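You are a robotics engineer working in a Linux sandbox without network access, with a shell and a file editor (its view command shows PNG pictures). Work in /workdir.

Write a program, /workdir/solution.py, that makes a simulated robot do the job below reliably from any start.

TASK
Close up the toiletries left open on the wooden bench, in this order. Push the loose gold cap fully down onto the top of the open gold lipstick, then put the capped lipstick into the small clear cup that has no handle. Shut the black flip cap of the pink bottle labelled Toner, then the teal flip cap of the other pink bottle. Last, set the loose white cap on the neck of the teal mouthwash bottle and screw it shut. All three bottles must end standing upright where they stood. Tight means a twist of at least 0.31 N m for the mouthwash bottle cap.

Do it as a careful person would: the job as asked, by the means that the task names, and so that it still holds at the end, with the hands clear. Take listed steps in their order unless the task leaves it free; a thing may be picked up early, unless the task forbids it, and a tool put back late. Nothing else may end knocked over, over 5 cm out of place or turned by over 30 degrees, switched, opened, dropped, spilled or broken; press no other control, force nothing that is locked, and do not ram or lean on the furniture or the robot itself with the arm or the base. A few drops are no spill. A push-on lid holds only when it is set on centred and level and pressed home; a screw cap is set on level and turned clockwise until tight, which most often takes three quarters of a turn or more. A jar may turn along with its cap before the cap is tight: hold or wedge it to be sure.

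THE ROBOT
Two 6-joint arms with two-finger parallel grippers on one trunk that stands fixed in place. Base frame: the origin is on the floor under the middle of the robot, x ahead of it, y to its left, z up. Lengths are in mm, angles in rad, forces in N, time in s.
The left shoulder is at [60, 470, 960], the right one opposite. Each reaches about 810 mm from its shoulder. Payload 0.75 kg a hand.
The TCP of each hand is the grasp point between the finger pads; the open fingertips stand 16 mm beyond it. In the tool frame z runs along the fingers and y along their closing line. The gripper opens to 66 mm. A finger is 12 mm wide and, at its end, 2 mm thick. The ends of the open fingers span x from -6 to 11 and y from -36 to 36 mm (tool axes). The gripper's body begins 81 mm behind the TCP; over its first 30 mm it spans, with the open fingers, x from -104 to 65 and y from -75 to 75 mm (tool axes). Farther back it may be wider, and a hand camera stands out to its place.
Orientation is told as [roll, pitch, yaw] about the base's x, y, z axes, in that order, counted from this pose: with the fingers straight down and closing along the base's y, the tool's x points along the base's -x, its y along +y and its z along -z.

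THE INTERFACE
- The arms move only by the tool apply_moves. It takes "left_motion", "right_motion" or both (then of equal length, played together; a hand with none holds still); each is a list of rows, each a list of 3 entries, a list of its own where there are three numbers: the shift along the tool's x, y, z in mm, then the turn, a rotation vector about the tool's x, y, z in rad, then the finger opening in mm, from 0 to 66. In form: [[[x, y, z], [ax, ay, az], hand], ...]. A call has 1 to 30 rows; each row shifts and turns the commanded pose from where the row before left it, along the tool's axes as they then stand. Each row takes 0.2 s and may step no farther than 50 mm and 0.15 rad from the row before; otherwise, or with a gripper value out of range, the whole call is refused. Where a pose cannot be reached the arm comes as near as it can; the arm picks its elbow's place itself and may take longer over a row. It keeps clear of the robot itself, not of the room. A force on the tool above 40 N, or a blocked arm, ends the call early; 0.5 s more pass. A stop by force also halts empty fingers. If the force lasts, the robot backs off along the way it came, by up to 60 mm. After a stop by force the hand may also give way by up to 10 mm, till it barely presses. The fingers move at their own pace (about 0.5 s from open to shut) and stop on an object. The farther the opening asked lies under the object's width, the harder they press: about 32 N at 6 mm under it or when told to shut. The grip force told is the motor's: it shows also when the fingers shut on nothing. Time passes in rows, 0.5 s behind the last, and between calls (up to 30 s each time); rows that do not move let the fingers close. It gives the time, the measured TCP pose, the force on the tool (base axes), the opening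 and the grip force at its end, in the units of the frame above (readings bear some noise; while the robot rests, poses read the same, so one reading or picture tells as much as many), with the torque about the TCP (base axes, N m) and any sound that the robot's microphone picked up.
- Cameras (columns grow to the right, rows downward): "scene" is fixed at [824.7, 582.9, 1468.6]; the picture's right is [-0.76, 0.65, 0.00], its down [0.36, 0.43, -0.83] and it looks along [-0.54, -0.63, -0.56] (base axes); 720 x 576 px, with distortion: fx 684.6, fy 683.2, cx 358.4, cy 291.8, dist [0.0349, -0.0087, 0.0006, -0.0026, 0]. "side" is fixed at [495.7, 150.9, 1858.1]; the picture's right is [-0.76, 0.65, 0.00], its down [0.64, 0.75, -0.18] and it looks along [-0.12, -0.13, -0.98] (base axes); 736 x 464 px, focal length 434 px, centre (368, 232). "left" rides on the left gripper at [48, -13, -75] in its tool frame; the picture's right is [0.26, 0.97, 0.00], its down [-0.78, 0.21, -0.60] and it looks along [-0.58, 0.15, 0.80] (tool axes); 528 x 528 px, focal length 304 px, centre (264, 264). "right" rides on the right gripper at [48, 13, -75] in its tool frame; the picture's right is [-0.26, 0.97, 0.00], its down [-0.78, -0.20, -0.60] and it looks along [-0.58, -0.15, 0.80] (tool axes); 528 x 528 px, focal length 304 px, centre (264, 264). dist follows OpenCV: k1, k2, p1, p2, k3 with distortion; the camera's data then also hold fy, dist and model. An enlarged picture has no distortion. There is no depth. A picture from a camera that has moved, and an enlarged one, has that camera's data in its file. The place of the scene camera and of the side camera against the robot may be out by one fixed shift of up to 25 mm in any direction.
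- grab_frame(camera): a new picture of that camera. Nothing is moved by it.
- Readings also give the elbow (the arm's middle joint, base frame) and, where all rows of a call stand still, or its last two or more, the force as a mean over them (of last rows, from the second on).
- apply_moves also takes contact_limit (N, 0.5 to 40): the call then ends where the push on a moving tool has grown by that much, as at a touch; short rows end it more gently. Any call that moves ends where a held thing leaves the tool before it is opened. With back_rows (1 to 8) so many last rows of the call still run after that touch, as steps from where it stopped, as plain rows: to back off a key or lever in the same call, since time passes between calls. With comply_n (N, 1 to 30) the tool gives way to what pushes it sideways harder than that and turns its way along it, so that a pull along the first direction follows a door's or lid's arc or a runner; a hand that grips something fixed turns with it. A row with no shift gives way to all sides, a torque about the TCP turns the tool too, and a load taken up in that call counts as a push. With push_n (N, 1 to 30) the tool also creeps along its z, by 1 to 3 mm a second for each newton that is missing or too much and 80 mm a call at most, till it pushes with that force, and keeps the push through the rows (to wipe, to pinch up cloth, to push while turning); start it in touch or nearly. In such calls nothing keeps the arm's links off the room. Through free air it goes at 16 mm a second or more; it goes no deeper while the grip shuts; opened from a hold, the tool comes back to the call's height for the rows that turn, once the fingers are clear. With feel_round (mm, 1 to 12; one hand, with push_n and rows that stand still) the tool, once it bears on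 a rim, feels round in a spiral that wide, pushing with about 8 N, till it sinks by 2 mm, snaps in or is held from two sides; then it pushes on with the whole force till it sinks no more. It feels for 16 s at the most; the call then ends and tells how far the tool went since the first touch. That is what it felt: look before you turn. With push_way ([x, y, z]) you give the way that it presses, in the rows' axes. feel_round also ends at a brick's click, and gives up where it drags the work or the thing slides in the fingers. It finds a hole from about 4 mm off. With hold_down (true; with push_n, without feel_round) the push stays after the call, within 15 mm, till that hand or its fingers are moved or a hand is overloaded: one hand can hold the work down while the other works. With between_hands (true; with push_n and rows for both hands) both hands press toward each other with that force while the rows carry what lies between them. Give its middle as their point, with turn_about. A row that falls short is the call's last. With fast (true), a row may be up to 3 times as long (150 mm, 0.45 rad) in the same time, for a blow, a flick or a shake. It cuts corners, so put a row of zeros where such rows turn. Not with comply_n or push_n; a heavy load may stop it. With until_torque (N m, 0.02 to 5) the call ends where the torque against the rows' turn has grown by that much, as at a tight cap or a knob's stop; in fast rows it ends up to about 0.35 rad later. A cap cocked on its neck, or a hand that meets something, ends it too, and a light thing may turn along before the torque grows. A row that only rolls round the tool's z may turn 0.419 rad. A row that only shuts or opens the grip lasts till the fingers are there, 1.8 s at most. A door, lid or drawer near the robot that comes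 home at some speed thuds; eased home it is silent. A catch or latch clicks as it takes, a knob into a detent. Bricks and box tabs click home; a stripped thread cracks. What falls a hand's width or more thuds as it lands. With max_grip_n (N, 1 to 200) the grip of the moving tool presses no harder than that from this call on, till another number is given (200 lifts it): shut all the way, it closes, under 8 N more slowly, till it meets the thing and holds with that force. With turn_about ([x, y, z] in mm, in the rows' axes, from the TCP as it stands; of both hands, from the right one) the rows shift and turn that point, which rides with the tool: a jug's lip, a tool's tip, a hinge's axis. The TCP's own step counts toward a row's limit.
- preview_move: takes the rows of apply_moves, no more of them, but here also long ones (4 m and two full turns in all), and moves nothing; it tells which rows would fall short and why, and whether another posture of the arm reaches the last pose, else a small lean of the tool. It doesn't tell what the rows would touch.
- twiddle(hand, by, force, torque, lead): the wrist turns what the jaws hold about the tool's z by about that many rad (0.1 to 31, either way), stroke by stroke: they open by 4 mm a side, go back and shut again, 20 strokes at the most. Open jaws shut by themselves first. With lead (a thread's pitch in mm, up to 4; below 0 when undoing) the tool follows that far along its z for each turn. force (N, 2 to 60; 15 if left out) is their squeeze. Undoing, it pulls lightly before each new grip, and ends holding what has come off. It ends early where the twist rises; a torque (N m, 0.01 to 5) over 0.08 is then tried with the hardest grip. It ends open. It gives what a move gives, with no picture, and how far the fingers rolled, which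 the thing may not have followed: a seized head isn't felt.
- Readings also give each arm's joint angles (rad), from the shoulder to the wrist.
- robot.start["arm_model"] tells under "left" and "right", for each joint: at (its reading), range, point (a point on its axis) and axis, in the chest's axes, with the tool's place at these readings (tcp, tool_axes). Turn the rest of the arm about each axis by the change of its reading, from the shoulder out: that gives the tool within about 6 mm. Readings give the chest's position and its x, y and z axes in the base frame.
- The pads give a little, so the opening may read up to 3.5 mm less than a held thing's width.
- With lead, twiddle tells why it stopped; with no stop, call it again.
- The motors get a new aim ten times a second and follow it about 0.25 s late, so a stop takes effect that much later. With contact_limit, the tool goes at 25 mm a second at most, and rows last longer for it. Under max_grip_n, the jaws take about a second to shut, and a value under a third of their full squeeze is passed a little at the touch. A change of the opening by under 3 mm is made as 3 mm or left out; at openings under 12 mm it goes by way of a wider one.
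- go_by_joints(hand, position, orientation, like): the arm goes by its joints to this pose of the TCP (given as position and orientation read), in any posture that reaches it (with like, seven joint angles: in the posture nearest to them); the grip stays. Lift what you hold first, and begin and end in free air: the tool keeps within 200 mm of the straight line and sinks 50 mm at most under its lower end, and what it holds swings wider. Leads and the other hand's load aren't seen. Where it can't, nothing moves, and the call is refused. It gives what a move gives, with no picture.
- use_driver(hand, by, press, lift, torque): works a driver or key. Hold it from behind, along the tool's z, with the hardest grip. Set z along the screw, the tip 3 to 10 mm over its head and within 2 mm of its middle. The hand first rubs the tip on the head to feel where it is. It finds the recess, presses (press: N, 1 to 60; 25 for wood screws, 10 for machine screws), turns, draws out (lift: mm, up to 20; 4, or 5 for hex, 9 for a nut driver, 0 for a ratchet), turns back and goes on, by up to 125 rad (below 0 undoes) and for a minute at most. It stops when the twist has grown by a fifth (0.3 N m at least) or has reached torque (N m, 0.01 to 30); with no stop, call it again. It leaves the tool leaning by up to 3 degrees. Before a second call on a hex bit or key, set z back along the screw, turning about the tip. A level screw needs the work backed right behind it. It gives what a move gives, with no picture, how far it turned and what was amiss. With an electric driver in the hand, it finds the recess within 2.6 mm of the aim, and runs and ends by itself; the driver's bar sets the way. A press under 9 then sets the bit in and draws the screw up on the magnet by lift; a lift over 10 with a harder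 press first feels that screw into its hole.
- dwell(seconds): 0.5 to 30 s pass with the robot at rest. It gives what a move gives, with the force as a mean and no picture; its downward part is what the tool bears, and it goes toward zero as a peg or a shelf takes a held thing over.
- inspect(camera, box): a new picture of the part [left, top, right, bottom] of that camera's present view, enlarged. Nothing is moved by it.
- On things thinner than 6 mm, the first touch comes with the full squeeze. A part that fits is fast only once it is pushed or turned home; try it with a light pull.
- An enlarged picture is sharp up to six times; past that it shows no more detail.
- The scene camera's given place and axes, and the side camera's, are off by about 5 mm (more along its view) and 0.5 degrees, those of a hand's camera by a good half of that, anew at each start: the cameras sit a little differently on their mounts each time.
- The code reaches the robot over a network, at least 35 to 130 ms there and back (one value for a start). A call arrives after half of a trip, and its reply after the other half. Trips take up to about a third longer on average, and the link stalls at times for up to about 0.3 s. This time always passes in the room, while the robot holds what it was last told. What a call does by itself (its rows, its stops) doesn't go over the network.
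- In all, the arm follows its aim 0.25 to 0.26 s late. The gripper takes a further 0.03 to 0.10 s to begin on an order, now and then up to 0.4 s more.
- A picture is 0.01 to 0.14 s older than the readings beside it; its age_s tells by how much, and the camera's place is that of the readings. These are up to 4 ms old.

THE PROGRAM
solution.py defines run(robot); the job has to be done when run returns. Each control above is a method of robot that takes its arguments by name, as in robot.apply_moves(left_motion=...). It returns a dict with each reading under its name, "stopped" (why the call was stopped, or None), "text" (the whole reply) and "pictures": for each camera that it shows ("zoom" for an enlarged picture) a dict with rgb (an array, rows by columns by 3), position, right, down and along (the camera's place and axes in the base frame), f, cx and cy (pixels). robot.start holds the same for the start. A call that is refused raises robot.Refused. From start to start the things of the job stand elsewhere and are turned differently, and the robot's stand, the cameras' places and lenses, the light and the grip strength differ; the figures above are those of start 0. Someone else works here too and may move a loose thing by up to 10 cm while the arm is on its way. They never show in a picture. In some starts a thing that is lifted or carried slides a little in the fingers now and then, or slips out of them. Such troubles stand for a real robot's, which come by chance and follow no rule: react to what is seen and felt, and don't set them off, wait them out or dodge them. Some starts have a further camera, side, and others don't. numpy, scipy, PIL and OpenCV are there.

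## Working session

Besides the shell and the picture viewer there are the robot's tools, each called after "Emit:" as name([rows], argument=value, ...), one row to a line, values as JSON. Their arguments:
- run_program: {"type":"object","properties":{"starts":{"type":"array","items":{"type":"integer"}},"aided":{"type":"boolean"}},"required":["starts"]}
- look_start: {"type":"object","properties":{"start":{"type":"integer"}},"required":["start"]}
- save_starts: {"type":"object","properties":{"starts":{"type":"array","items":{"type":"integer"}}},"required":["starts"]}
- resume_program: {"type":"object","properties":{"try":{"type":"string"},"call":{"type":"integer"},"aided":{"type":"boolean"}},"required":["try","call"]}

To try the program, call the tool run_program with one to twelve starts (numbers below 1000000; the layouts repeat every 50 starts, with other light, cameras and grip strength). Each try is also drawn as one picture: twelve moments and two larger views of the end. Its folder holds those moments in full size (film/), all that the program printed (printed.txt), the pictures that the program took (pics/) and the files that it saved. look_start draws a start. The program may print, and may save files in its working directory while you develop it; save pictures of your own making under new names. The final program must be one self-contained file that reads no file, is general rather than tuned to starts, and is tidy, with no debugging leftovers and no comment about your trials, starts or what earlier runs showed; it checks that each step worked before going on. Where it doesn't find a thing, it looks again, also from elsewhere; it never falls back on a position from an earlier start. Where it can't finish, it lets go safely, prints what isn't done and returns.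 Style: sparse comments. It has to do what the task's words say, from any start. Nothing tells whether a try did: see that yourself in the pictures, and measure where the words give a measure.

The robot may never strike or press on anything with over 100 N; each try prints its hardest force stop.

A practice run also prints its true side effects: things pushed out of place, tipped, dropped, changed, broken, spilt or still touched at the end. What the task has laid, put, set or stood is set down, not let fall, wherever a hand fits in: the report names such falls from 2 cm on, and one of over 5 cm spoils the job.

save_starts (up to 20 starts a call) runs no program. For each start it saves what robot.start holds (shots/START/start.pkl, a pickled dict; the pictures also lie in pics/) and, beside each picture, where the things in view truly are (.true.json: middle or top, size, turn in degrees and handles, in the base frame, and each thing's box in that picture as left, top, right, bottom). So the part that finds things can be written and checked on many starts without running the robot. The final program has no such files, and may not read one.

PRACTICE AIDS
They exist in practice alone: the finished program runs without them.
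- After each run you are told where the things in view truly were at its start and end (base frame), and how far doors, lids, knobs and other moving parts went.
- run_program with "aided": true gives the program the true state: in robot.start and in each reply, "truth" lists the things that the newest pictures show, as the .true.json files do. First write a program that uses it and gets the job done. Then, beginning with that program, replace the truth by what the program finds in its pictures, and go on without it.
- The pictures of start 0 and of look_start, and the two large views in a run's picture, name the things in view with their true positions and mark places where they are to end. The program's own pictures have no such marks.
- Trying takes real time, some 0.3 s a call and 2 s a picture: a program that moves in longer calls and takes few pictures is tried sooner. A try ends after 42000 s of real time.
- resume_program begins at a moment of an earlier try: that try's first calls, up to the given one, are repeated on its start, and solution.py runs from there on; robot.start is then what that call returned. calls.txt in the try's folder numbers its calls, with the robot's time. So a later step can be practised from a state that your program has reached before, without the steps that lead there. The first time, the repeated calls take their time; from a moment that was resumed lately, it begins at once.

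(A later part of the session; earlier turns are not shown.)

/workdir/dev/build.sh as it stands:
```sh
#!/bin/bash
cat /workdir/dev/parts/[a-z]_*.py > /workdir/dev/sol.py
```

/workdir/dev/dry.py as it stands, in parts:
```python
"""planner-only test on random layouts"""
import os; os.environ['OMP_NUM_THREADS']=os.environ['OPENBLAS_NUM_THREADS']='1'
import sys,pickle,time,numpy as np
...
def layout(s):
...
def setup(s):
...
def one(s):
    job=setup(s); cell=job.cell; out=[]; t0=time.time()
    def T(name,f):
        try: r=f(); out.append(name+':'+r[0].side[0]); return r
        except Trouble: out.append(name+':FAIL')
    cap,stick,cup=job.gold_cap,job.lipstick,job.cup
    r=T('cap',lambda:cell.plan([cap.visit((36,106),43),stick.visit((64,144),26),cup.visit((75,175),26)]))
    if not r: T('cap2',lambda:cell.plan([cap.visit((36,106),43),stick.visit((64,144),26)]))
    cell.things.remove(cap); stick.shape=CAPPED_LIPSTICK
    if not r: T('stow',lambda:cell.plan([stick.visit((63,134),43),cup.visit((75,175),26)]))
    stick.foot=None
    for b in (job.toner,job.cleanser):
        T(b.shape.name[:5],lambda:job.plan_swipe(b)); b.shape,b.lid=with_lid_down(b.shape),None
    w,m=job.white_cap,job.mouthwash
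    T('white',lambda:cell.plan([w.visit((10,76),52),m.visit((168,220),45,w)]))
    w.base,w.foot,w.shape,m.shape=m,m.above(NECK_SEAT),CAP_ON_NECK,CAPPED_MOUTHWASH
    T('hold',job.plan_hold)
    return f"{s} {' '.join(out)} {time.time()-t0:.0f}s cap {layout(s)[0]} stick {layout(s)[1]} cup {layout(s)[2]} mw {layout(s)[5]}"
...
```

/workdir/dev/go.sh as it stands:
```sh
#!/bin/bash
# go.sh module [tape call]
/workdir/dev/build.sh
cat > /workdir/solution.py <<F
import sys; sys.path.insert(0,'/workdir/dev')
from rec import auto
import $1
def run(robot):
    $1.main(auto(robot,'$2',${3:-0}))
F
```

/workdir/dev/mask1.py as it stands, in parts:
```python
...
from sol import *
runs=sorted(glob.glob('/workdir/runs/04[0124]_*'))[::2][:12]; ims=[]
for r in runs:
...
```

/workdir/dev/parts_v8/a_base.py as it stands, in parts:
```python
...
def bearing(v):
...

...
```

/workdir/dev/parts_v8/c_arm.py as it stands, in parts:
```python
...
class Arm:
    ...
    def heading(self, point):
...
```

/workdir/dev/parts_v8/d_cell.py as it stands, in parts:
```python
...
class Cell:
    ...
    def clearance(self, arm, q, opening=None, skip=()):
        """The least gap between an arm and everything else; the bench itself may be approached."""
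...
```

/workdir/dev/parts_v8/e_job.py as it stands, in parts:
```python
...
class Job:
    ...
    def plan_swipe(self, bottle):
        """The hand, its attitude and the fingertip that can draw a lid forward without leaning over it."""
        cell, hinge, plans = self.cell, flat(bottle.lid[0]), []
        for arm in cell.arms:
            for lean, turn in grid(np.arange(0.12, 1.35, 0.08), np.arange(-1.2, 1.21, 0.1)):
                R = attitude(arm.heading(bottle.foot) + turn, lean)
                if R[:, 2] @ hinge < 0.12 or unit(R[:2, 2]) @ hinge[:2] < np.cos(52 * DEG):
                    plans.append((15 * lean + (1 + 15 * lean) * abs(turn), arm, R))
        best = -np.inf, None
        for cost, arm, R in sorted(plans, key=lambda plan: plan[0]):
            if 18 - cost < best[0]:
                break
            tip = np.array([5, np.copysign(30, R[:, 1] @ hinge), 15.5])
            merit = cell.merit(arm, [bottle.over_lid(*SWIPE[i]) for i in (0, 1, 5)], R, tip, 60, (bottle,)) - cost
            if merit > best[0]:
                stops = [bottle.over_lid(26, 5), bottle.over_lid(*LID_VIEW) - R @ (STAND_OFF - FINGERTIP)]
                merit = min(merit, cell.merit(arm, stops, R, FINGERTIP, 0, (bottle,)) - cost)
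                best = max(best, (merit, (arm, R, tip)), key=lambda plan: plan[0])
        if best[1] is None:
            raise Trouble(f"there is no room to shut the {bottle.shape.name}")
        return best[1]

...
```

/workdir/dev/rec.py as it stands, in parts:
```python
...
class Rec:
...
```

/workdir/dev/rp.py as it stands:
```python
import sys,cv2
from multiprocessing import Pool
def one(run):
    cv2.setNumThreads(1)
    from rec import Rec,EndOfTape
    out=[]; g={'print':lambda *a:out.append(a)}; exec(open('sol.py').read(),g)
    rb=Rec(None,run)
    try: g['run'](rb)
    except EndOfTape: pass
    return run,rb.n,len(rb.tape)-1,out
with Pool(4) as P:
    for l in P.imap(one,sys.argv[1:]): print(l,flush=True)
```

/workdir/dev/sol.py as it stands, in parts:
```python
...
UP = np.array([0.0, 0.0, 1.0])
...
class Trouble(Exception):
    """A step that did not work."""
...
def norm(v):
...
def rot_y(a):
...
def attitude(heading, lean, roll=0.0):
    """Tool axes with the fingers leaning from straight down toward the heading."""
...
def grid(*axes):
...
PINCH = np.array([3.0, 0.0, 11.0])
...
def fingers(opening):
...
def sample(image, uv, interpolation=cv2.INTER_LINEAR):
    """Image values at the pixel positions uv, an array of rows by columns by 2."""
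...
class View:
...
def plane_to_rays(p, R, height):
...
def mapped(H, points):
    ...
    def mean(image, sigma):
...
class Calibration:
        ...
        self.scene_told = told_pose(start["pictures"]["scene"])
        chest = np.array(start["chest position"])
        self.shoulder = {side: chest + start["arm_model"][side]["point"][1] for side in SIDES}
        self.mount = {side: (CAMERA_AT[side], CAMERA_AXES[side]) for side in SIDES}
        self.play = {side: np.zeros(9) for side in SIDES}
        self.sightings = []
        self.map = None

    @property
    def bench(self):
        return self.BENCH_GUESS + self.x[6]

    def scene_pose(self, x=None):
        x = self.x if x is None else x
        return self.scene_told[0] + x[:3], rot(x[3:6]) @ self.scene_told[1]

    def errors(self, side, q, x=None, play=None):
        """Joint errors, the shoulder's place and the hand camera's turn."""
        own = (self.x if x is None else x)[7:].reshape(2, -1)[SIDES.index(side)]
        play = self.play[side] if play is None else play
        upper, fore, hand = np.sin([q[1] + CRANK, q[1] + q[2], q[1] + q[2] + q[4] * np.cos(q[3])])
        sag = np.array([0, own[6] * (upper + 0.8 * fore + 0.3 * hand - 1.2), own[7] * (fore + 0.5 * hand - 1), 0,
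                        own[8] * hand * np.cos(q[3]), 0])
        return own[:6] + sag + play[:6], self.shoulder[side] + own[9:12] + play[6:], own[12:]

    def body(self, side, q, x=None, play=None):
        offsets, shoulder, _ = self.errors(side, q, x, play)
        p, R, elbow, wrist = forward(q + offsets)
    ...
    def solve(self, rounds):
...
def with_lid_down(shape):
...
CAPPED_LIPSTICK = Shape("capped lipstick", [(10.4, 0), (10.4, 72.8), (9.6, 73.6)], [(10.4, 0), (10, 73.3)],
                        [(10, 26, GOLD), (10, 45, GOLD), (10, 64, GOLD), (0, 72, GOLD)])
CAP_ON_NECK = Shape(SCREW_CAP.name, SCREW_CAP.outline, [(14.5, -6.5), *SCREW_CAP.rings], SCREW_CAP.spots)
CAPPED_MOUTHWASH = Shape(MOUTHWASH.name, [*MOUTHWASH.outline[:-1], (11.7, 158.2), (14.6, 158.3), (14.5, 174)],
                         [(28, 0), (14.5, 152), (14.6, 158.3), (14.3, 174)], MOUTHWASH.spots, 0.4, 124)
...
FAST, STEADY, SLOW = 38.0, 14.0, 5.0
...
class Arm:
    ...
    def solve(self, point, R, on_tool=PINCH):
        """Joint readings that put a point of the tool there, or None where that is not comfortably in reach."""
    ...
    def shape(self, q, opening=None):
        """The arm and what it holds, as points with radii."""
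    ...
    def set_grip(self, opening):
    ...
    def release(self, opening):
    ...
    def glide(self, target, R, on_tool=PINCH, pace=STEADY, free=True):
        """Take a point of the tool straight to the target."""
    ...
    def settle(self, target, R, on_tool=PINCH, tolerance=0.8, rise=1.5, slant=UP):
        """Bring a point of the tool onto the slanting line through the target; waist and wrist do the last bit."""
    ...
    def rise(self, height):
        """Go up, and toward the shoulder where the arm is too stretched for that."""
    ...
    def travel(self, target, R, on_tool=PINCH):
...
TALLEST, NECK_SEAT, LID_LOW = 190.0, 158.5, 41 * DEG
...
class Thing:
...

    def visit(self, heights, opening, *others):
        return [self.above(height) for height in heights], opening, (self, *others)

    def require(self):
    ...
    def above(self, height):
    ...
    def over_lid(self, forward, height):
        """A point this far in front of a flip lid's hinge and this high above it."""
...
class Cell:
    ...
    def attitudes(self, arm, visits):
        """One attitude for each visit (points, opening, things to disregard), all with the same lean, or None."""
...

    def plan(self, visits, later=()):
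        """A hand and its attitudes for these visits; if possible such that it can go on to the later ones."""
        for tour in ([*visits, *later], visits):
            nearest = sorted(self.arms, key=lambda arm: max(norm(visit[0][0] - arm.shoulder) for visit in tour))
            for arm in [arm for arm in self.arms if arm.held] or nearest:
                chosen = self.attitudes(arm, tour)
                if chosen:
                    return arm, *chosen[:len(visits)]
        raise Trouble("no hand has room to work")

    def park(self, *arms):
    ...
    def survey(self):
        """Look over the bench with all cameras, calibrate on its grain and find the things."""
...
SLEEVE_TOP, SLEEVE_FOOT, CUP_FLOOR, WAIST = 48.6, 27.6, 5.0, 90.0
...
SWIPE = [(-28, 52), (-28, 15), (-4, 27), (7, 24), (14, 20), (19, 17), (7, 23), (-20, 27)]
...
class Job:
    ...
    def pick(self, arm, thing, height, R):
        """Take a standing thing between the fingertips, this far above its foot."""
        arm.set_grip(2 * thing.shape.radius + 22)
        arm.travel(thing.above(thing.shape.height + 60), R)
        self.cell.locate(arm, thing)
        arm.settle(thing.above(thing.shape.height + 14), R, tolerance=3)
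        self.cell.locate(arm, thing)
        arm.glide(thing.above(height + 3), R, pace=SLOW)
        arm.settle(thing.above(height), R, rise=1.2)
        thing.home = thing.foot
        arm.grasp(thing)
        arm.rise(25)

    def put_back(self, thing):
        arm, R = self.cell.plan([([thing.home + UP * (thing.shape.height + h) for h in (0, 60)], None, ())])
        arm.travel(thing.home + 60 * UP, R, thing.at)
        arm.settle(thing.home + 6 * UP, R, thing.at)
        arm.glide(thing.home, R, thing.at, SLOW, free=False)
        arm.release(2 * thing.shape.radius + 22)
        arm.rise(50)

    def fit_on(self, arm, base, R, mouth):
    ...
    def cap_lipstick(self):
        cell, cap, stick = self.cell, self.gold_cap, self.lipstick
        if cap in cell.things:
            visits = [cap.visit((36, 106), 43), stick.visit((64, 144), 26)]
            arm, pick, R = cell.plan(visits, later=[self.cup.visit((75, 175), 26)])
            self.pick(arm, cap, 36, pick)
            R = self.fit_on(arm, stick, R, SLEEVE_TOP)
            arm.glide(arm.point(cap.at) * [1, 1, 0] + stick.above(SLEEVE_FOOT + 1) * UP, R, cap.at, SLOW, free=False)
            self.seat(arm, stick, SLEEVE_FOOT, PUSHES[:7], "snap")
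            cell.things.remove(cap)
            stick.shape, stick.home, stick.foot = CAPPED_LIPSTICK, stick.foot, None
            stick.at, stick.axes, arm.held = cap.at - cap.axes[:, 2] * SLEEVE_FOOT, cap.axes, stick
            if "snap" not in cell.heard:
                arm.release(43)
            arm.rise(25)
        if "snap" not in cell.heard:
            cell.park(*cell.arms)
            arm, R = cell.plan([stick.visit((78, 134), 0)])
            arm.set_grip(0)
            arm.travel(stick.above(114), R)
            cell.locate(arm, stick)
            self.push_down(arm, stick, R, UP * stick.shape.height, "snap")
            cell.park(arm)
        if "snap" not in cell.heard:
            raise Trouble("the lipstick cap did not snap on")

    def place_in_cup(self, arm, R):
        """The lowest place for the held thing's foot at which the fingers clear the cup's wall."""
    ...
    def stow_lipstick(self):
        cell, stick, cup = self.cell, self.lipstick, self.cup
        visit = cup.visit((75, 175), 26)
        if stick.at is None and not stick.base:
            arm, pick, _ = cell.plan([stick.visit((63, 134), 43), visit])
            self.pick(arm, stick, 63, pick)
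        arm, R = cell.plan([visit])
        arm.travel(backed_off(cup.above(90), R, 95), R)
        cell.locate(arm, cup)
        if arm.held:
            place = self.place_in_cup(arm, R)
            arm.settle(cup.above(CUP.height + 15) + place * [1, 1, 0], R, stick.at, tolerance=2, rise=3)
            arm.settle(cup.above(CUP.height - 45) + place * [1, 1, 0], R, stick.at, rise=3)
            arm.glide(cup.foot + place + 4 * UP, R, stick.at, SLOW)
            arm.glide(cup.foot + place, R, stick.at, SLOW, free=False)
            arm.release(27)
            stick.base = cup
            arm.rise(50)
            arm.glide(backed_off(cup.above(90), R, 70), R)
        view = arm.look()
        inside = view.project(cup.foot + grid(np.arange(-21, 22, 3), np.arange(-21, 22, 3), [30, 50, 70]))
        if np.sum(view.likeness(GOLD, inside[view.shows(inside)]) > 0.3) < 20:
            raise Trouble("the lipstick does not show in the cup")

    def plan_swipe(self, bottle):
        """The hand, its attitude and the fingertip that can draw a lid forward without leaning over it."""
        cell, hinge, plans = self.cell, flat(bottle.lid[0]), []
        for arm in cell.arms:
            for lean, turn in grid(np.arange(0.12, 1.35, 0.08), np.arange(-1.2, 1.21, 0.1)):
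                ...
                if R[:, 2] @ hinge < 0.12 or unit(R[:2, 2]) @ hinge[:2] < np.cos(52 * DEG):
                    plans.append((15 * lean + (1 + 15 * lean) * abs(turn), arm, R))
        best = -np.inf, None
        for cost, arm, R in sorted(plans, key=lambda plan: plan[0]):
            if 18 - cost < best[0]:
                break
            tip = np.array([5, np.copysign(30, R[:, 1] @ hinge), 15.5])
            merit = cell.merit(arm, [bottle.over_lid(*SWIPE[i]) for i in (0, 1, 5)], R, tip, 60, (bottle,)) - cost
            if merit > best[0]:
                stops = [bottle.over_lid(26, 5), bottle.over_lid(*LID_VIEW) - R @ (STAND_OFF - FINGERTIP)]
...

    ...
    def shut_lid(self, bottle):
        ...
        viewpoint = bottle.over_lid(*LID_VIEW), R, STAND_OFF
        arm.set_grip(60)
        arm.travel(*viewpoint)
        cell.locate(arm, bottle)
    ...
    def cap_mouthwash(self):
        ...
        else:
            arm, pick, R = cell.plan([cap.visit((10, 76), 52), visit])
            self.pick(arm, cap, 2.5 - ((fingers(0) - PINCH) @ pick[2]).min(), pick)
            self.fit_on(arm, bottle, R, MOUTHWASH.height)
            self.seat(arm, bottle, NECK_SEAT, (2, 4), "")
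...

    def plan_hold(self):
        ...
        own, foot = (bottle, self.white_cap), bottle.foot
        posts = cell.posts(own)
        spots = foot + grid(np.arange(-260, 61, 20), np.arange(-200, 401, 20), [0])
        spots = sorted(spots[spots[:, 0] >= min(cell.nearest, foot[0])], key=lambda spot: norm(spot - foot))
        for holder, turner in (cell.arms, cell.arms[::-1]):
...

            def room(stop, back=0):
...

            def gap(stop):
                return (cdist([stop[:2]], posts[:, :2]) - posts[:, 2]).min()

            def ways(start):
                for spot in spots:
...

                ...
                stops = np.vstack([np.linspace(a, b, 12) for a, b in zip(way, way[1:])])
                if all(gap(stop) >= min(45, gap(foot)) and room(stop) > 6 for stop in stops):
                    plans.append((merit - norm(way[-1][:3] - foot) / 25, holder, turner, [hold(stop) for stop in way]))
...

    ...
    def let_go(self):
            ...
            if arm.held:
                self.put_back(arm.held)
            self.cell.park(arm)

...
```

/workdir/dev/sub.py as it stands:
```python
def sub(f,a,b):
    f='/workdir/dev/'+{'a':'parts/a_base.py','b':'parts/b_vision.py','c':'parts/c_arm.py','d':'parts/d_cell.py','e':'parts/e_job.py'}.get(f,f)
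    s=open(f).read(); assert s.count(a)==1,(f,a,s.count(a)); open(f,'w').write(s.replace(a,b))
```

View /tmp/m.png

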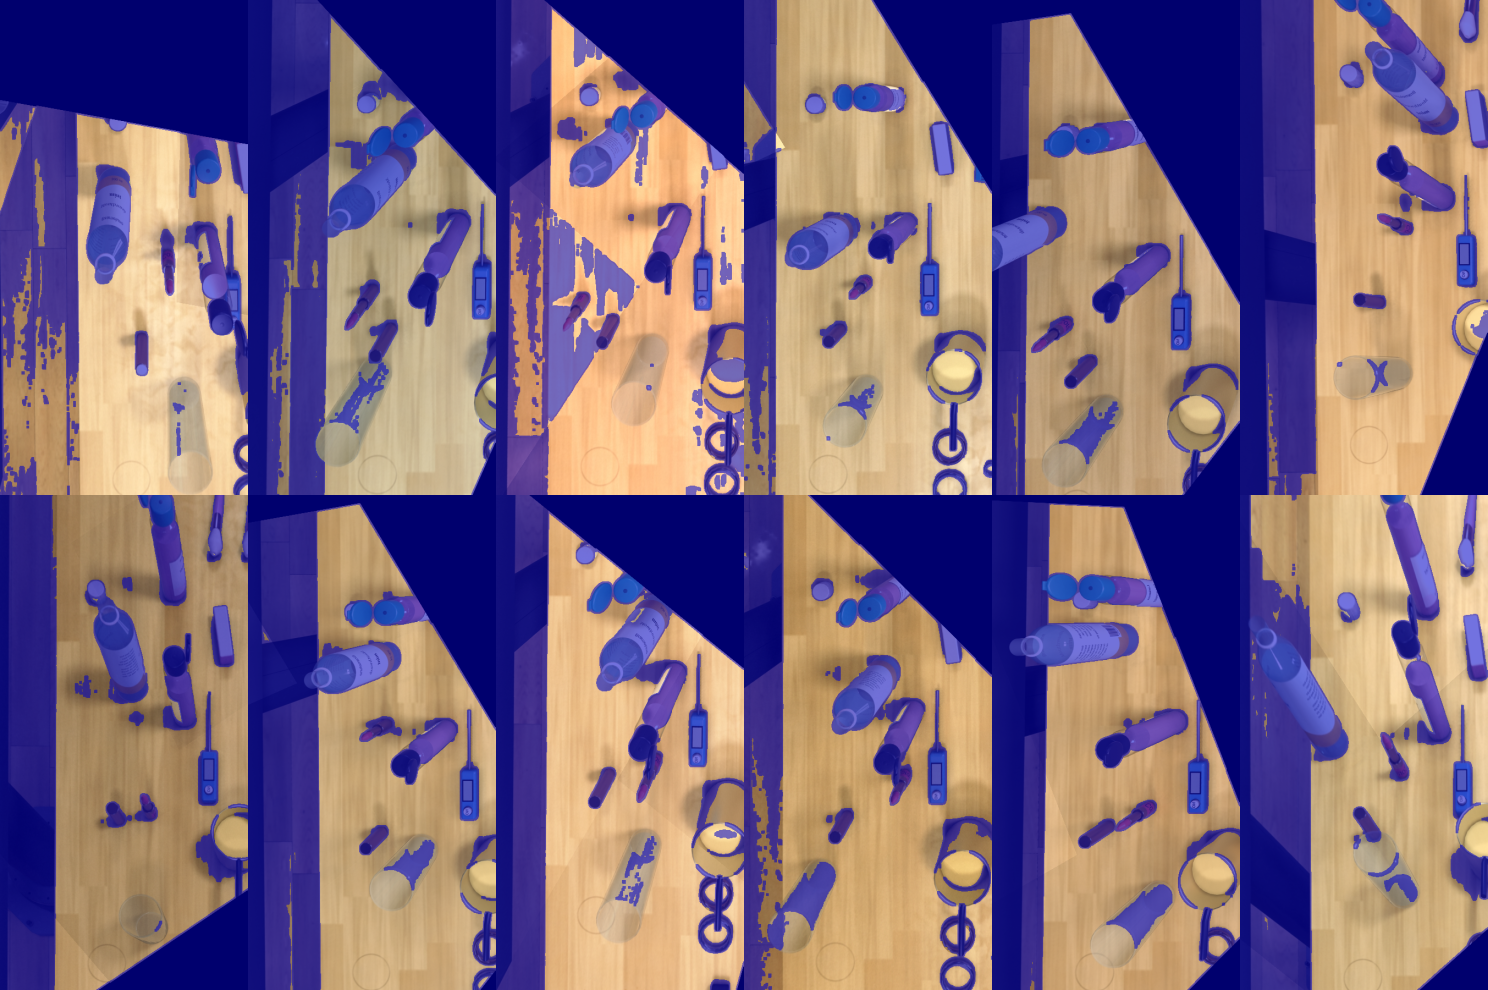

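```bash
cd /workdir/dev && python3 - <<'E'
from sub import sub
sub('d','''    def plan(self, visits, later=()):
        """A hand and its attitudes for these visits; if possible such that it can go on to the later ones."""
        for tour in ([*visits, *later], visits):
            nearest = sorted(self.arms, key=lambda arm: max(norm(visit[0][0] - arm.shoulder) for visit in tour))
            for arm in [arm for arm in self.arms if arm.held] or nearest:
                chosen = self.attitudes(arm, tour)
                if chosen:
                    return arm, *chosen[:len(visits)]
        raise Trouble("no hand has room to work")
''','''    def tour(self, visits, arms=()):
        """The nearest hand that can make these visits and its attitudes for them, or None."""
        arms = arms or [arm for arm in self.arms if arm.held] or self.arms
        for arm in sorted(arms, key=lambda arm: max(norm(visit[0][0] - arm.shoulder) for visit in visits)):
            chosen = self.attitudes(arm, visits)
            if chosen:
                return arm, *chosen
        return None

    def plan(self, visits, later=()):
        """A tour of these visits; if possible one that can go on to the later ones."""
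        found = self.tour([*visits, *later]) or self.tour(visits)
        if not found:
            raise Trouble("no hand has room to work")
        return found[:len(visits) + 1]

    def gaps(self, places, skip):
        """How far each place on the bench is from the nearest standing thing."""
        posts = self.posts(skip)
        return (cdist(np.array(places)[:, :2], posts[:, :2]) - posts[:, 2]).min(1)

    def free_places(self, thing):
        """Places between the arms to set a thing down, the near and roomy ones first."""
        places = grid(self.nearest + np.arange(15, 110, 30), np.arange(-240, 241, 30), [self.calibration.bench])
        gaps = self.gaps(places, (thing,))
        costs = cdist(places, [arm.shoulder for arm in self.arms]).max(1) - np.minimum(gaps, 110)
        return [places[i] for i in costs.argsort() if gaps[i] > 45]
''')
sub('d','''    def visit(self, heights, opening, *others):
        return [self.above(height) for height in heights], opening, (self, *others)
''','''    @property
    def berth(self):
        """The opening at which the fingers pass round it."""
        return 2 * self.shape.radius + 22

    def visit(self, heights, opening, *others):
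        return [self.above(height) for height in heights], opening, (self, *others)

    def stop(self, foot, height):
        """The visit that takes it up or sets it down at this place."""
        return [foot + UP * height, foot + UP * (self.shape.height + 60)], self.berth, (self,)
''')
sub('e','''        """Take a standing thing between the fingertips, this far above its foot."""
        arm.set_grip(2 * thing.shape.radius + 22)
''','''        """Take a standing thing between the fingertips, this far above its foot or just clear of the bench."""
        height = max(height, 2.5 - ((fingers(0) - PINCH) @ R[2]).min())
        arm.set_grip(thing.berth)
''')
sub('e','''    def put_back(self, thing):
        arm, R = self.cell.plan([([thing.home + UP * (thing.shape.height + h) for h in (0, 60)], None, ())])
        arm.travel(thing.home + 60 * UP, R, thing.at)
        arm.settle(thing.home + 6 * UP, R, thing.at)
        arm.glide(thing.home, R, thing.at, SLOW, free=False)
        arm.release(2 * thing.shape.radius + 22)
        arm.rise(50)
''','''    def set_down(self, thing, place):
        arm, R = self.cell.plan([thing.stop(place, (PINCH - thing.at) @ thing.axes[:, 2])])
        arm.travel(place + 60 * UP, R, thing.at)
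        arm.settle(place + 6 * UP, R, thing.at)
        arm.glide(place, R, thing.at, SLOW, free=False)
        arm.release(thing.berth)
        arm.rise(50)

    def fetch(self, thing, height, goal, later=()):
        """A hand that holds the thing, and its attitude at the goal."""
        cell = self.cell
        idle = [arm for arm in cell.arms if not arm.held]

        def source():
            return [thing.stop(thing.above(0), height)] if thing.at is None else []

        def take(visit, later=()):
            arm, *attitudes = cell.plan([*source(), visit], later)
            if not arm.held:
                self.pick(arm, thing, height, attitudes[0])
            return arm, attitudes[-1]

        if not cell.tour([*source(), goal]) and cell.tour([goal], idle):
            # No one grip serves both places, so the thing is set down on the way and taken anew.
            for place in cell.free_places(thing):
                halt = thing.stop(place, height)
                if cell.tour([halt, goal], idle) and cell.tour([*source(), halt]):
                    take(halt)
                    self.set_down(thing, place)
                    cell.park(*cell.arms)
                    break
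        return take(goal, later)
''')
sub('e','''            visits = [cap.visit((36, 106), 43), stick.visit((64, 144), 26)]
            arm, pick, R = cell.plan(visits, later=[self.cup.visit((75, 175), 26)])
            self.pick(arm, cap, 36, pick)
''','''            arm, R = self.fetch(cap, 36, stick.visit((64, 144), 26), later=[self.cup.visit((75, 175), 26)])
''')
sub('e','''        if stick.at is None and not stick.base:
            arm, pick, _ = cell.plan([stick.visit((63, 134), 43), visit])
            self.pick(arm, stick, 63, pick)
        arm, R = cell.plan([visit])
''','''        arm, R = cell.plan([visit]) if stick.base else self.fetch(stick, 63, visit)
''')
sub('e','''            arm, pick, R = cell.plan([cap.visit((10, 76), 52), visit])
            self.pick(arm, cap, 2.5 - ((fingers(0) - PINCH) @ pick[2]).min(), pick)
''','''            arm, R = self.fetch(cap, 7, visit)
''')
sub('e','''self.put_back(arm.held)''','''self.set_down(arm.held, arm.held.home)''')
# swipe
sub('e','''                    plans.append((15 * lean + (1 + 15 * lean) * abs(turn), arm, R))
        best = -np.inf, None
        for cost, arm, R in sorted(plans, key=lambda plan: plan[0]):
            if 18 - cost < best[0]:
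                break
            tip = np.array([5, np.copysign(30, R[:, 1] @ hinge), 15.5])
            merit = cell.merit(arm, [bottle.over_lid(*SWIPE[i]) for i in (0, 1, 5)], R, tip, 60, (bottle,)) - cost
''','''                    cost = 15 * lean + (1 + 15 * lean) * abs(turn)
                    plans += [(cost, arm, R, 60), (cost + 20, arm, R, 44)]
        best = -np.inf, None
        for cost, arm, R, opening in sorted(plans, key=lambda plan: plan[0]):
            if 18 - cost < best[0]:
                break
            tip = np.array([5, np.copysign(opening / 2, R[:, 1] @ hinge), 15.5])
            merit = cell.merit(arm, [bottle.over_lid(*SWIPE[i]) for i in (0, 1, 5)], R, tip, opening, (bottle,)) - cost
''')
sub('e','''        arm.set_grip(60)
''','''        arm.set_grip(2 * abs(tip[1]))
''')
# hold
sub('e','''        posts = cell.posts(own)
        spots = foot + grid(np.arange(-260, 61, 20), np.arange(-200, 401, 20), [0])
''','''        least_gap = min(45, *cell.gaps([foot], own))
        spots = foot + grid(np.arange(-260, 61, 20), np.arange(-200, 521, 20), [0])
''')
sub('e','''            def gap(stop):
                return (cdist([stop[:2]], posts[:, :2]) - posts[:, 2]).min()

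''','')
sub('e','''                if all(gap(stop) >= min(45, gap(foot)) and room(stop) > 6 for stop in stops):''','''                if cell.gaps(stops, own).min() >= least_gap and all(room(stop) > 6 for stop in stops):''')
E
./build.sh; awk 'length>120' sol.py
cat > dry.py.new <<'E'
def one(s):
    job=setup(s); cell=job.cell; out=[]; t0=time.time()
    def pick(arm,thing,height,R):
        height=max(height,2.5-((fingers(0)-PINCH)@R[2]).min())
        arm.q=arm.solve(thing.above(height),R); arm.opening=2*thing.shape.radius
        p,R=arm.pose; thing.at,thing.axes=(thing.foot-p)@R*[1,0,1],rot_y(np.arctan2(R[2,0],R[2,2])); thing.foot,arm.held=None,thing
    def park(*arms):
        for arm in arms: arm.q=arm.solve(arm.shoulder*[1,1,0]+[250,0,1140],attitude(0,.25))
    def set_down(thing,place):
        arm,R=cell.plan([thing.stop(place,(PINCH-thing.at)@thing.axes[:,2])]); out.append(f'relay({arm.side[0]} {place[0]:.0f},{place[1]:.0f})')
        thing.foot,thing.at,arm.held=place,None,None
    job.pick,job.set_down,cell.park=pick,set_down,park
    def T(name,f):
        try: r=f(); out.append(name+':'+r[0].side[0]+(f'{np.arccos(-r[1][2,2]):.2f}' if name!='hold' else '')); return r
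        except Trouble: out.append(name+':FAIL')
    def clear():
        for arm in cell.arms: arm.held=None
        park(*cell.arms)
    cap,stick,cup=job.gold_cap,job.lipstick,job.cup
    r=T('cap',lambda:job.fetch(cap,36,stick.visit((64,144),26),later=[cup.visit((75,175),26)]))
    cell.things.remove(cap)
    if r:
        arm,R=r; q=arm.solve(stick.above(89),R); arm.q=arm.q if q is None else q
        stick.shape,stick.home,stick.foot=CAPPED_LIPSTICK,stick.foot,None
        stick.at,stick.axes,arm.held=cap.at-cap.axes[:,2]*SLEEVE_FOOT,cap.axes,stick
        r=T('stow',lambda:job.fetch(stick,63,cup.visit((75,175),26)))
        if r: T('incup',lambda:(job.place_in_cup(*r),r)[1])
    stick.foot=None; clear()
    for b in (job.toner,job.cleanser):
        r=T(b.shape.name[:5],lambda:job.plan_swipe(b)); b.shape,b.lid=with_lid_down(b.shape),None
        if r and abs(r[2][1])<29: out.append('NARROW')
    w,m=job.white_cap,job.mouthwash
    T('white',lambda:job.fetch(w,7,m.visit((168,220),45,w))); clear()
    w.base,w.foot,w.shape,m.shape=m,m.above(NECK_SEAT),CAP_ON_NECK,CAPPED_MOUTHWASH
    r=T('hold',job.plan_hold)
    if r: out.append(f'to {r[2][-1][0][:2]}')
    return f"{s} {' '.join(out)} {time.time()-t0:.0f}s cap {layout(s)[0]} stick {layout(s)[1]} cup {layout(s)[2]} mw {layout(s)[5]}"
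if __name__=='__main__':
    ss=range(int(sys.argv[1]),int(sys.argv[2])) if sys.argv[1]!='-' else [int(a) for a in sys.argv[2:]]
    with Pool(2) as P:
        for l in P.imap(one,ss): print(l,flush=True)
E
cp dry.py dry_old.py; sed -i '/^def one/,$d' dry.py; cat dry.py.new >> dry.py; rm dry.py.new
timeout 560 python3 dry.py - 47 $(grep FAIL dry1.txt | cut -d' ' -f1)
```

```text
47 cap:r0.90 relay(r 439,60) stow:l0.18 incup:l0.18 toner:r0.92 clean:r0.28 white:r0.36 hold:l to [ 424. -117.] 2s cap [470. 120.] stick [ 531. -130.] cup [432. 192.] mw [424. -57.]
115 cap:r0.78 relay(r 445,60) stow:l0.18 incup:l0.18 toner:r0.92 clean:r0.28 white:r0.36 hold:l to [ 430. -127.] 2s cap [470. 120.] stick [512. -76.] cup [477. 293.] mw [430. -67.]
126 relay(l 408,90) cap:r0.90 relay(r 408,90) stow:l0.54 incup:l0.54 toner:r1.08 clean:r0.36 white:r0.36 hold:l to [393. -90.] 2s cap [470. 170.] stick [577. -67.] cup [586. 142.] mw [393. -30.]
135 cap:l0.06 stow:l0.06 incup:l0.06 toner:r1.16 NARROW clean:r0.36 white:r0.72 hold:r to [415. 104.] 1s cap [470. 170.] stick [412.  77.] cup [418. 267.] mw [515.   4.]
141 cap:FAIL toner:l1.08 clean:r0.44 white:r0.54 hold:l to [ 442. -135.] 2s cap [470. 220.] stick [589. -35.] cup [434. 300.] mw [502. -75.]
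221 cap:r0.90 relay(r 370,90) stow:l0.00 incup:l0.00 toner:r0.92 clean:r0.20 white:r0.18 hold:l to [355. -50.] 2s cap [420. 170.] stick [492. -79.] cup [444. 350.] mw [355. -50.]
227 relay(l 436,0) cap:r0.60 relay(r 436,0) stow:l0.54 incup:l0.54 toner:r0.92 clean:r0.20 white:r0.24 hold:l to [331. -34.] 9s cap [420. 170.] stick [406. -73.] cup [364. 269.] mw [331. -14.]
229 cap:r0.66 relay(r 395,30) stow:l0.18 incup:l0.18 toner:r0.76 clean:r0.12 white:r0.12 hold:l to [ 406. -107.] 2s cap [420. 120.] stick [ 521. -133.] cup [407. 221.] mw [ 406. -107.]
232 cap:FAIL toner:l0.84 clean:r0.28 white:r0.36 hold:l to [396. -93.] 2s cap [420. 220.] stick [508.  -6.] cup [442. 357.] mw [416. -53.]
247 relay(l 386,0) cap:r0.48 relay(r 386,0) stow:l0.24 incup:l0.24 toner:r1.08 clean:r0.36 white:r0.00 hold:l to [ 371. -119.] 2s cap [470. 170.] stick [569. -76.] cup [426. 297.] mw [ 371. -119.]
248 cap:r0.66 relay(r 395,60) stow:l0.06 incup:l0.06 toner:r0.76 clean:r0.12 white:r0.24 hold:l to [393. -91.] 2s cap [420. 120.] stick [ 479. -123.] cup [496. 258.] mw [393. -71.]
313 relay(l 436,60) cap:r0.66 relay(r 436,60) stow:l0.18 incup:l0.18 toner:r1.08 clean:r0.36 white:r0.24 hold:l to [ 421. -105.] 6s cap [470. 170.] stick [520. -80.] cup [516. 311.] mw [421. -85.]
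323 cap:l0.72 stow:l0.72 incup:l0.72 toner:l1.32 clean:r0.28 white:r0.54 hold:FAIL 5s cap [470. 120.] stick [485. -81.] cup [411.  80.] mw [ 576. -151.]
334 cap:FAIL toner:r0.92 clean:r0.28 white:r0.18 hold:r to [432. 126.] 3s cap [470. 120.] stick [ 589. -118.] cup [570. 225.] mw [ 512. -214.]
337 cap:l0.12 stow:l0.12 incup:l0.12 toner:l1.32 NARROW clean:r0.44 white:r0.84 hold:r to [432. 134.] 2s cap [470. 220.] stick [431. 171.] cup [574. 322.] mw [512.  34.]
340 cap:l0.18 stow:l0.18 incup:l0.18 toner:r1.24 NARROW clean:r0.36 white:r0.60 hold:l to [ 438. -140.] 2s cap [470. 170.] stick [492. 121.] cup [527. 362.] mw [498. -20.]
403 relay(l 395,30) cap:r0.30 relay(r 395,30) stow:l0.18 incup:l0.18 toner:r0.92 clean:r0.20 white:r0.12 hold:l to [ 400. -108.] 4s cap [420. 170.] stick [512. -83.] cup [402. 301.] mw [ 400. -108.]
407 relay(l 429,30) cap:l0.42 stow:l0.42 incup:l0.42 toner:r0.92 clean:r0.28 white:r0.36 hold:l to [ 427. -116.] 7s cap [470. 120.] stick [498.  22.] cup [414. 162.] mw [427. -56.]
416 cap:l0.84 stow:l0.84 incup:l0.84 toner:r0.92 clean:r0.28 white:r0.66 hold:FAIL 3s cap [470. 120.] stick [540. -65.] cup [467. 199.] mw [ 481. -243.]
442 cap:r0.90 relay(r 395,120) stow:l0.00 incup:l0.00 toner:r0.92 clean:r0.20 white:r0.42 hold:l to [381. -77.] 3s cap [420. 170.] stick [493. -59.] cup [405. 292.] mw [401. -17.]
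458 cap:l0.78 stow:l0.78 incup:l0.78 toner:r1.00 NARROW clean:r0.28 white:r0.54 hold:l to [ 433. -131.] 2s cap [470. 120.] stick [ 435. -111.] cup [417. 312.] mw [513. -51.]
487 relay(l 395,60) cap:r0.54 relay(r 395,60) stow:l0.18 incup:l0.18 toner:l1.00 clean:r0.20 white:r0.24 hold:l to [386. -89.] 7s cap [420. 170.] stick [495. -78.] cup [521. 193.] mw [406. -69.]
523 cap:r0.84 relay(r 445,0) stow:l0.42 incup:l0.42 toner:r0.92 clean:r0.28 white:r0.60 hold:FAIL 6s cap [470. 120.] stick [ 496. -125.] cup [450. 191.] mw [ 487. -240.]
530 cap:l0.84 stow:l0.84 incup:l0.84 toner:r0.92 clean:r0.28 white:r0.60 hold:FAIL 4s cap [470. 120.] stick [ 463. -117.] cup [408. 173.] mw [ 476. -228.]
627 relay(l 407,90) cap:r0.54 relay(r 407,90) stow:l0.30 incup:l0.30 toner:r1.08 clean:r0.36 white:r0.30 hold:l to [392. -85.] 4s cap [470. 170.] stick [494. -81.] cup [555. 210.] mw [392. -45.]
637 relay(l 465,0) cap:r0.72 relay(r 465,0) stow:l0.66 incup:l0.66 toner:r0.92 clean:r0.20 white:r0.36 hold:l to [360. -63.] 3s cap [420. 170.] stick [475. -58.] cup [473. 336.] mw [360.  -3.]
675 relay(l 367,120) cap:r0.90 relay(r 457,0) stow:l0.60 incup:l0.60 toner:r0.92 clean:r0.20 white:r0.36 hold:l to [352. -63.] 5s cap [420. 170.] stick [423. -85.] cup [380. 348.] mw [352.  -3.]
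682 cap:r0.90 relay(r 379,90) stow:l0.12 incup:l0.12 toner:r0.92 clean:r0.20 white:r0.30 hold:l to [364. -74.] 3s cap [420. 170.] stick [463. -76.] cup [526. 218.] mw [364. -34.]
691 cap:r0.84 relay(r 426,60) stow:l0.42 incup:l0.42 toner:r0.92 clean:r0.28 white:r0.30 hold:l to [ 411. -106.] 3s cap [470. 120.] stick [ 467. -121.] cup [557. 155.] mw [411. -66.]
714 cap:r0.90 relay(r 389,90) stow:l0.48 incup:l0.48 toner:r0.92 clean:r0.28 white:r0.24 hold:l to [374. -65.] 2s cap [470. 120.] stick [494. -87.] cup [567. 146.] mw [374. -45.]
741 cap:r0.90 relay(r 395,-60) stow:l0.60 incup:l0.60 toner:l0.92 clean:r0.20 white:r0.54 hold:r to [396.  84.] 2s cap [420. 170.] stick [491. -73.] cup [483. 351.] mw [456.   4.]
773 relay(l 434,-60) cap:r0.72 stow:FAIL toner:l1.08 clean:r0.44 white:r0.60 hold:r to [431. 122.] 18s cap [470. 220.] stick [521. -16.] cup [419. 382.] mw [431.  42.]
791 cap:r0.72 relay(r 368,0) stow:l0.18 incup:l0.18 toner:r0.76 clean:r0.12 white:r0.00 hold:l to [ 353. -139.] 1s cap [420. 120.] stick [ 525. -133.] cup [444. 213.] mw [ 353. -139.]
824 relay(l 433,-30) cap:r0.48 stow:FAIL toner:l1.08 clean:r0.44 white:r0.66 hold:r to [418. 114.] 25s cap [470. 220.] stick [501. -29.] cup [571. 337.] mw [418.  54.]
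886 cap:FAIL toner:r0.92 clean:r0.20 white:r0.36 hold:r to [398.  87.] 1s cap [420. 170.] stick [536. -72.] cup [511. 183.] mw [ 518. -173.]
895 cap:l0.66 stow:l0.66 incup:l0.66 toner:r0.76 clean:r0.12 white:r0.54 hold:FAIL 3s cap [420. 120.] stick [ 381. -127.] cup [358.  66.] mw [ 455. -256.]
936 cap:FAIL toner:l1.00 clean:r0.20 white:r0.18 hold:l to [ 439. -123.] 5s cap [420. 170.] stick [519. -73.] cup [400. 256.] mw [ 439. -123.]
```

```bash
cd /workdir/dev; cat > dbg3.py <<'E'
from dry import *
np.set_printoptions(precision=0,suppress=True,linewidth=220)
for s in (141,232,334,886,936):
    job=setup(s); cell=job.cell; st=job.lipstick; print(s,st.foot,job.mouthwash.foot,job.toner.foot)
    pts,op,skip=st.visit((64,144),26)
    for arm in cell.arms:
        out=[]
        for lean in np.arange(0,1.4,0.1):
            best=-99
            for turn in np.arange(-2.4,2.41,0.1):
                R=attitude(arm.heading(pts[0])+turn,lean); qs=[arm.solve(p,R) for p in pts]
                if any(q is None for q in qs): continue
                best=max(best,min(cell.clearance(arm,q,op,skip) for q in qs))
            out.append(best)
        print('  ',arm.side,np.array(out))
job=setup(141); cell=job.cell; arm=cell.arms[1]; f=np.array([400,-150,850.])
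print([round(cell.clearance(arm,arm.solve(f+UP*36,attitude(arm.heading(f),l)),43)) for l in np.arange(0.6,1.4,.1)])
E
python3 dbg3.py
```

```text
141 [589. -35. 850.] [502. -75. 850.] [590.  30. 850.]
   left [-99. -99. -99. -99. -99. -99. -99. -99. -99. -11. -12.  -9.  -8.  -7.]
   right [-99. -99. -99. -99. -99. -99. -99. -16. -22. -23. -22. -20. -20. -19.]
232 [508.  -6. 850.] [416. -53. 850.] [540.  30. 850.]
   left [-99. -99. -99. -99. -99.  -8.  -7.  -7.  -4.  -1.   1.   2.   6.   6.]
   right [-99. -99. -99. -99. -99.  -5.  -9.  -8. -11. -20. -21. -20. -18. -17.]
334 [ 589. -118.  850.] [ 512. -214.  850.] [590. -70. 850.]
   left [-99. -99. -99. -99. -99. -99. -99. -99. -99. -99. -99. -99. -99. -18.]
   right [-99. -99. -99. -99. -99.   0.  -1.  -7.  -5.  -2.  -2.  -1.   0.   1.]
886 [536. -72. 850.] [ 518. -173.  850.] [540. -20. 850.]
   left [-99. -99. -99. -99. -99. -99. -99. -99. -99. -12.  -4.   3.   7.   8.]
   right [-99. -99. -99. -99.   1.  -4.  -3.   0.   4.   7.   9.  12.  12.  13.]
936 [519. -73. 850.] [ 439. -123.  850.] [540. -20. 850.]
   left [-99. -99. -99. -99. -99. -99. -99. -99.  -4.  -5.  -2.   1.   3.   5.]
   right [-99. -99. -99. -16.  -3.  -8. -11.  -7. -13. -16. -14. -11.   1.   5.]
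[17, 17, 17, 17, 17, 17, 16, 15]
```

```bash
cd /workdir/dev; cat > front1.py <<'E'
import os; os.environ['OMP_NUM_THREADS']='1'
import glob,sys,cv2,numpy as np
from multiprocessing import Pool
from rec import Rec
import sol
from sol import *
def one(r):
    cv2.setNumThreads(1)
    rb=Rec(None,r); job=Job(rb)
    try: job.cell.survey()
    except BaseException as e: return r+' '+repr(e)
    c=job.cell.calibration
    H=np.linalg.inv(c.map.to_rays)@plane_to_rays(*c.scene_pose(),c.bench)
    x0=job.gold_cap.foot[0]
    sh=[sample(np.float32(c.map.mask),mapped(H,grid([x],np.arange(-200,300,5)))[None]).mean() for x in x0+np.arange(-200,-30,5)]
    return f"{r[4:]:12s} cap x {x0:.0f} "+''.join(str(min(int(s*10),9)) for s in sh)
runs=[d.split('/')[-1] for d in sorted(glob.glob('/workdir/runs/04[0124]_*')+glob.glob('/workdir/runs/039_*'))]
with Pool(2) as P:
    for l in P.imap(one,runs): print(l,flush=True)
E
timeout 570 python3 front1.py
```

```text
start118822  cap x 407 0000000213333321059988888888889999
start277720  cap x 425 0000000000000000089999999999999999
start450061  cap x 417 0001000000020000099999988877667766
start52917   cap x 425 0000000000000000088877877654433444
start640321  cap x 426 2232204553211110099999998777778888
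start731016  cap x 477 1111111000000000088888888888888877
start864318  cap x 417 0000000000000000039999888888888898
start9019    cap x 472 2223066655444433477777778889999999
start163328  cap x 468 0353121011120000099988765555555555
start26830   cap x 421 0000000000000000099999999999999999
start305523  cap x 471 0234031000001000088888877666555544
start37      cap x 474 1042000000000003399999999998888888
start48125   cap x 423 0002344442112440033333332255544456
start582229  cap x 421 0000000000110000077777777777778898
start771024  cap x 424 1111111100000100099999888888888888
start990027  cap x 425 0000000000000000078888889999999999
start20434   cap x 423 0000000000000000048887777777777777
start377736  cap x 427 1110000000000000088988888888998898
start415531  cap x 469 0000000000000000259999999999999999
start658833  cap x 418 0000000000000000036555555666655555
```

```bash
cd /workdir/dev; python3 - <<'E'
from sub import sub
sub('dry.py','''        if r: T('incup',''','''        if not r:
            stick.foot,stick.at=stick.home,None; clear()
            r=T('stow2',lambda:job.fetch(stick,63,cup.visit((75,175),26)))
        if r: T('incup',''')
E
timeout 200 python3 dry.py - 773 824; timeout 300 python3 dry.py 0 50 > dry50.txt; grep -c . dry50.txt; grep "FAIL\|relay\|NARROW" dry50.txt
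```

```text
773 relay(l 434,-60) cap:r0.72 stow:FAIL relay(r 434,-60) stow2:l0.90 incup:l0.90 toner:l1.08 clean:r0.44 white:r0.60 hold:r to [431. 122.] 11s cap [470. 220.] stick [521. -16.] cup [419. 382.] mw [431.  42.]
824 relay(l 433,-30) cap:r0.48 stow:FAIL relay(r 433,-60) stow2:l0.90 incup:l0.90 toner:l1.08 clean:r0.44 white:r0.66 hold:r to [418. 114.] 22s cap [470. 220.] stick [501. -29.] cup [571. 337.] mw [418.  54.]
50
47 cap:r0.90 relay(r 439,60) stow:l0.18 incup:l0.18 toner:r0.92 clean:r0.28 white:r0.36 hold:l to [ 424. -117.] 1s cap [470. 120.] stick [ 531. -130.] cup [432. 192.] mw [424. -57.]
```

```bash
cd /workdir/dev; timeout 560 python3 rp.py 044_start310552 042_start204581 042_start743302 042_start929204
```

```text
('044_start310552', 373, 373, [('All done.',)])
('042_start204581', 197, 332, [])
('042_start743302', 349, 349, [('All done.',)])
('042_start929204', 322, 322, [('All done.',)])
tape mismatch at 197 dwell apply_moves
```

```bash
cd /workdir/dev; grep -n "^\[\(18[0-9]\|19[0-9]\|20[0-9]\) " ../runs/042_start204581/log.txt | cut -c1-200; cat > cmp1.py <<'E'
from dry import *
for s in range(50):
    job=setup(s); cell=job.cell; job.gold_cap.foot=job.lipstick.foot=None
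    for b in (job.toner,job.cleanser): b.shape,b.lid=with_lid_down(b.shape),None
    w,m=job.white_cap,job.mouthwash; v=m.visit((168,220),45,w)
    a=cell.plan([w.visit((10,76),52),v]); b=cell.plan([w.stop(w.foot,7),v])
    if not (a[0] is b[0] and np.allclose(a[1],b[1]) and np.allclose(a[2],b[2])): print(s,*[f'{p[0].side} lean {np.arccos(-p[1][2,2]):.2f} dir {bearing(-p[1][:,0]):.1f}' for p in (a,b)])
E
python3 cmp1.py
```

```text
87:[180 333] dip 5.0 at [ 581.7 -295.2  157.3] 
88:[180 333]    press 3 [ 0.4 -0.3  1.9] F [5.1 0.9 1. ] op 0.0 [] 
89:[181 334]    press 5 [-0.2 -0.3  1.5] F [-3.5  0.   6.6] op 0.0 [] 
90:[182 335]    press 7 [-0.1 -0.3  1. ] F [ 3.5  1.1 11.6] op 0.0 [] 
91:[183 336] HEARD click
92:[183 336]    press 9 [ 0.1 -0.2 -0.6] F [-3.7 -2.  10.4] op 0.0 ['click'] 
93:[184 337] press -> True [-0.7 -0.4  0.9] 
94:[185 339] rise 15 op 0.0 
95:[186 342] glide r to [ 572.6 -295.9  163.7] miss [ 0.   0.5 -1.3] ang 0.1 
96:[189 343] locate cleanser bottle [ 573.8 -295.6] moved [-0.3 -0.1] err [nan nan nan] fit 0.91 seen True 
97:[189 343] shut_lid DONE ========== 
98:[190 348] travel r to [ 309.9 -470.   290. ] miss [1.1 1.8 1.2] ang 0.2 
99:[192 353] travel r to [ 433.3 -287.6   75.7] miss [-0.5  0.7  0.9] ang 0.3 
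100:[195 354] locate mouthwash bottle cap [ 433.7 -287.3] moved [0.4 0.3] err [nan nan nan] fit 0.88 seen True 
101:[196 358] settle r to [ 433.7 -287.3   29.8] miss [ 0.  -0.4  0.7] ang 0.1 
102:[199 359] locate mouthwash bottle cap [ 433.3 -286.8] moved [-0.4  0.4] err [nan nan nan] fit 0.88 seen True 
103:[200 363] glide r to [ 433.3 -286.8   12.9] miss [ 0.5 -0.2  0.6] ang 0.2 
104:[202 367] settle r to [ 433.3 -286.8    9.9] miss [-0.4  0.4  0.5] ang 0.3 
105:[203 368] grasp mouthwash bottle cap op 28.3 at [ 8.1 -0.  20.2] lean 0.53 
106:[204 370] rise 25 op 28.3 
107:[205 375] travel r to [ 576.3 -222.1  207.8] miss [-0.6 -1.4  0.3] ang 0.3 
108:[208 376] locate mouthwash bottle [ 592.8 -214.3] moved [0.3 0. ] err [nan nan nan] fit 0.81 seen True | held at [ 7.5 -0.3 19.5] lean -30.9 side 1.2 err [nan nan nan] 
109:[209 381] settle r to [ 592.8 -214.3  188. ] miss [-0.3 -0.5 -1.2] ang 0.5 
10 right lean 0.54 dir 0.9 right lean 0.36 dir 0.3
16 right lean 0.42 dir 0.6 right lean 0.30 dir 0.4
18 right lean 0.54 dir 0.7 right lean 0.54 dir 0.9
40 right lean 0.60 dir 0.8 right lean 0.60 dir 0.2
```

```bash
cd /workdir/dev && python3 - <<'E'
from sub import sub
sub('d','''        return [foot + UP * height, foot + UP * (self.shape.height + 60)], self.berth, (self,)''','''        return [foot + UP * max(height, 10), foot + UP * (self.shape.height + 60)], self.berth, (self,)''')
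sub('e','self.fetch(cap, 7, visit)','self.fetch(cap, 0, visit)')
E
./build.sh; python3 cmp1.py; sed -n 80,140p tr.py
cat > fr.py <<'E'
"""forces the hand-overs and the narrow swipe"""
import os, tr, sol, inspect, textwrap
from tr import *
def main(rb):
    start=int(os.getcwd().split('start')[-1]) if 'start' in os.getcwd() else None
    ns=vars(sol)
    src=textwrap.dedent(inspect.getsource(Job.fetch)).replace('if not cell.tour([*source(), goal]) and','if')
    src=src.replace('idle = [arm for arm in cell.arms if not arm.held]','idle = [arm for arm in cell.arms if not arm.held]')
    exec(src,ns); Job.fetch=ns['fetch']
    src=textwrap.dedent(inspect.getsource(Job.plan_swipe)).replace('(cost + 20, arm, R, 44)','(cost + (-40 if abs(R[:, 1] @ hinge) > 0.75 else 20), arm, R, 44)')
    src=src.replace('    return best[1]','    print("swipe opening", 2 * abs(best[1][2][1]), "closing along hinge", round(abs(best[1][1][:, 1] @ hinge), 2))\n    return best[1]')
    exec(src,ns); Job.plan_swipe=ns['plan_swipe']
    down=Job.set_down
    def sd(job,thing,place):
        print('set down',thing.shape.name,place.round()); return down(job,thing,place)
    Job.set_down=sd
    tr.main(rb)
E
./go.sh fr
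```

```text
16 right lean 0.42 dir 0.6 right lean 0.30 dir 0.4
            v=S.close
            if v is not None and S.f:
                v.img=v.rgb.copy(); draw(v,thing.shape,S.found,LEVEL,(0,255,0))
                if arm.held: draw(v,arm.held.shape,arm.point(arm.held.at),arm.pose[1]@arm.held.axes,(255,0,255))
                cv2.imwrite(f'L{S.rb.n:03d}.jpg',v.img[...,::-1])
    Cell.locate=lo
    wrap(Cell,'locate',f_locate,True)
    wrap(Cell,'survey',lambda c,r,*a:f"bench {c.calibration.bench:.1f} n {len(c.calibration.sightings)} "+'; '.join(f"{t.shape.name} {None if t.foot is None else (t.foot-tfoot(t.shape))[:2]} {'' if t.lid is None else np.array(t.lid)/DEG}" for t in c.things),True)
    for n in ('cap_lipstick','stow_lipstick','shut_lid','cap_mouthwash','screw_mouthwash','carry','tighten','plan_hold','plan_swipe','swipe','let_go','put_back'):
        wrap(Job,n,lambda j,r,*a,**k:'DONE ==========' if r is None else f'{r[0].side} {[s for s,_ in r[2]]}' if isinstance(r[2],list) else f'{r[0].side} {r[1][:,2]*10}')
def main(rb):
    S.rb=rb; S.f=open('log.txt','w') if rb.robot else sys.stdout; S.last={}; S.depth=0; install()
    try: sol.run(rb)
    except Exception: log(traceback.format_exc()); traceback.print_exc()
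    log('END',changes())
import sys
```

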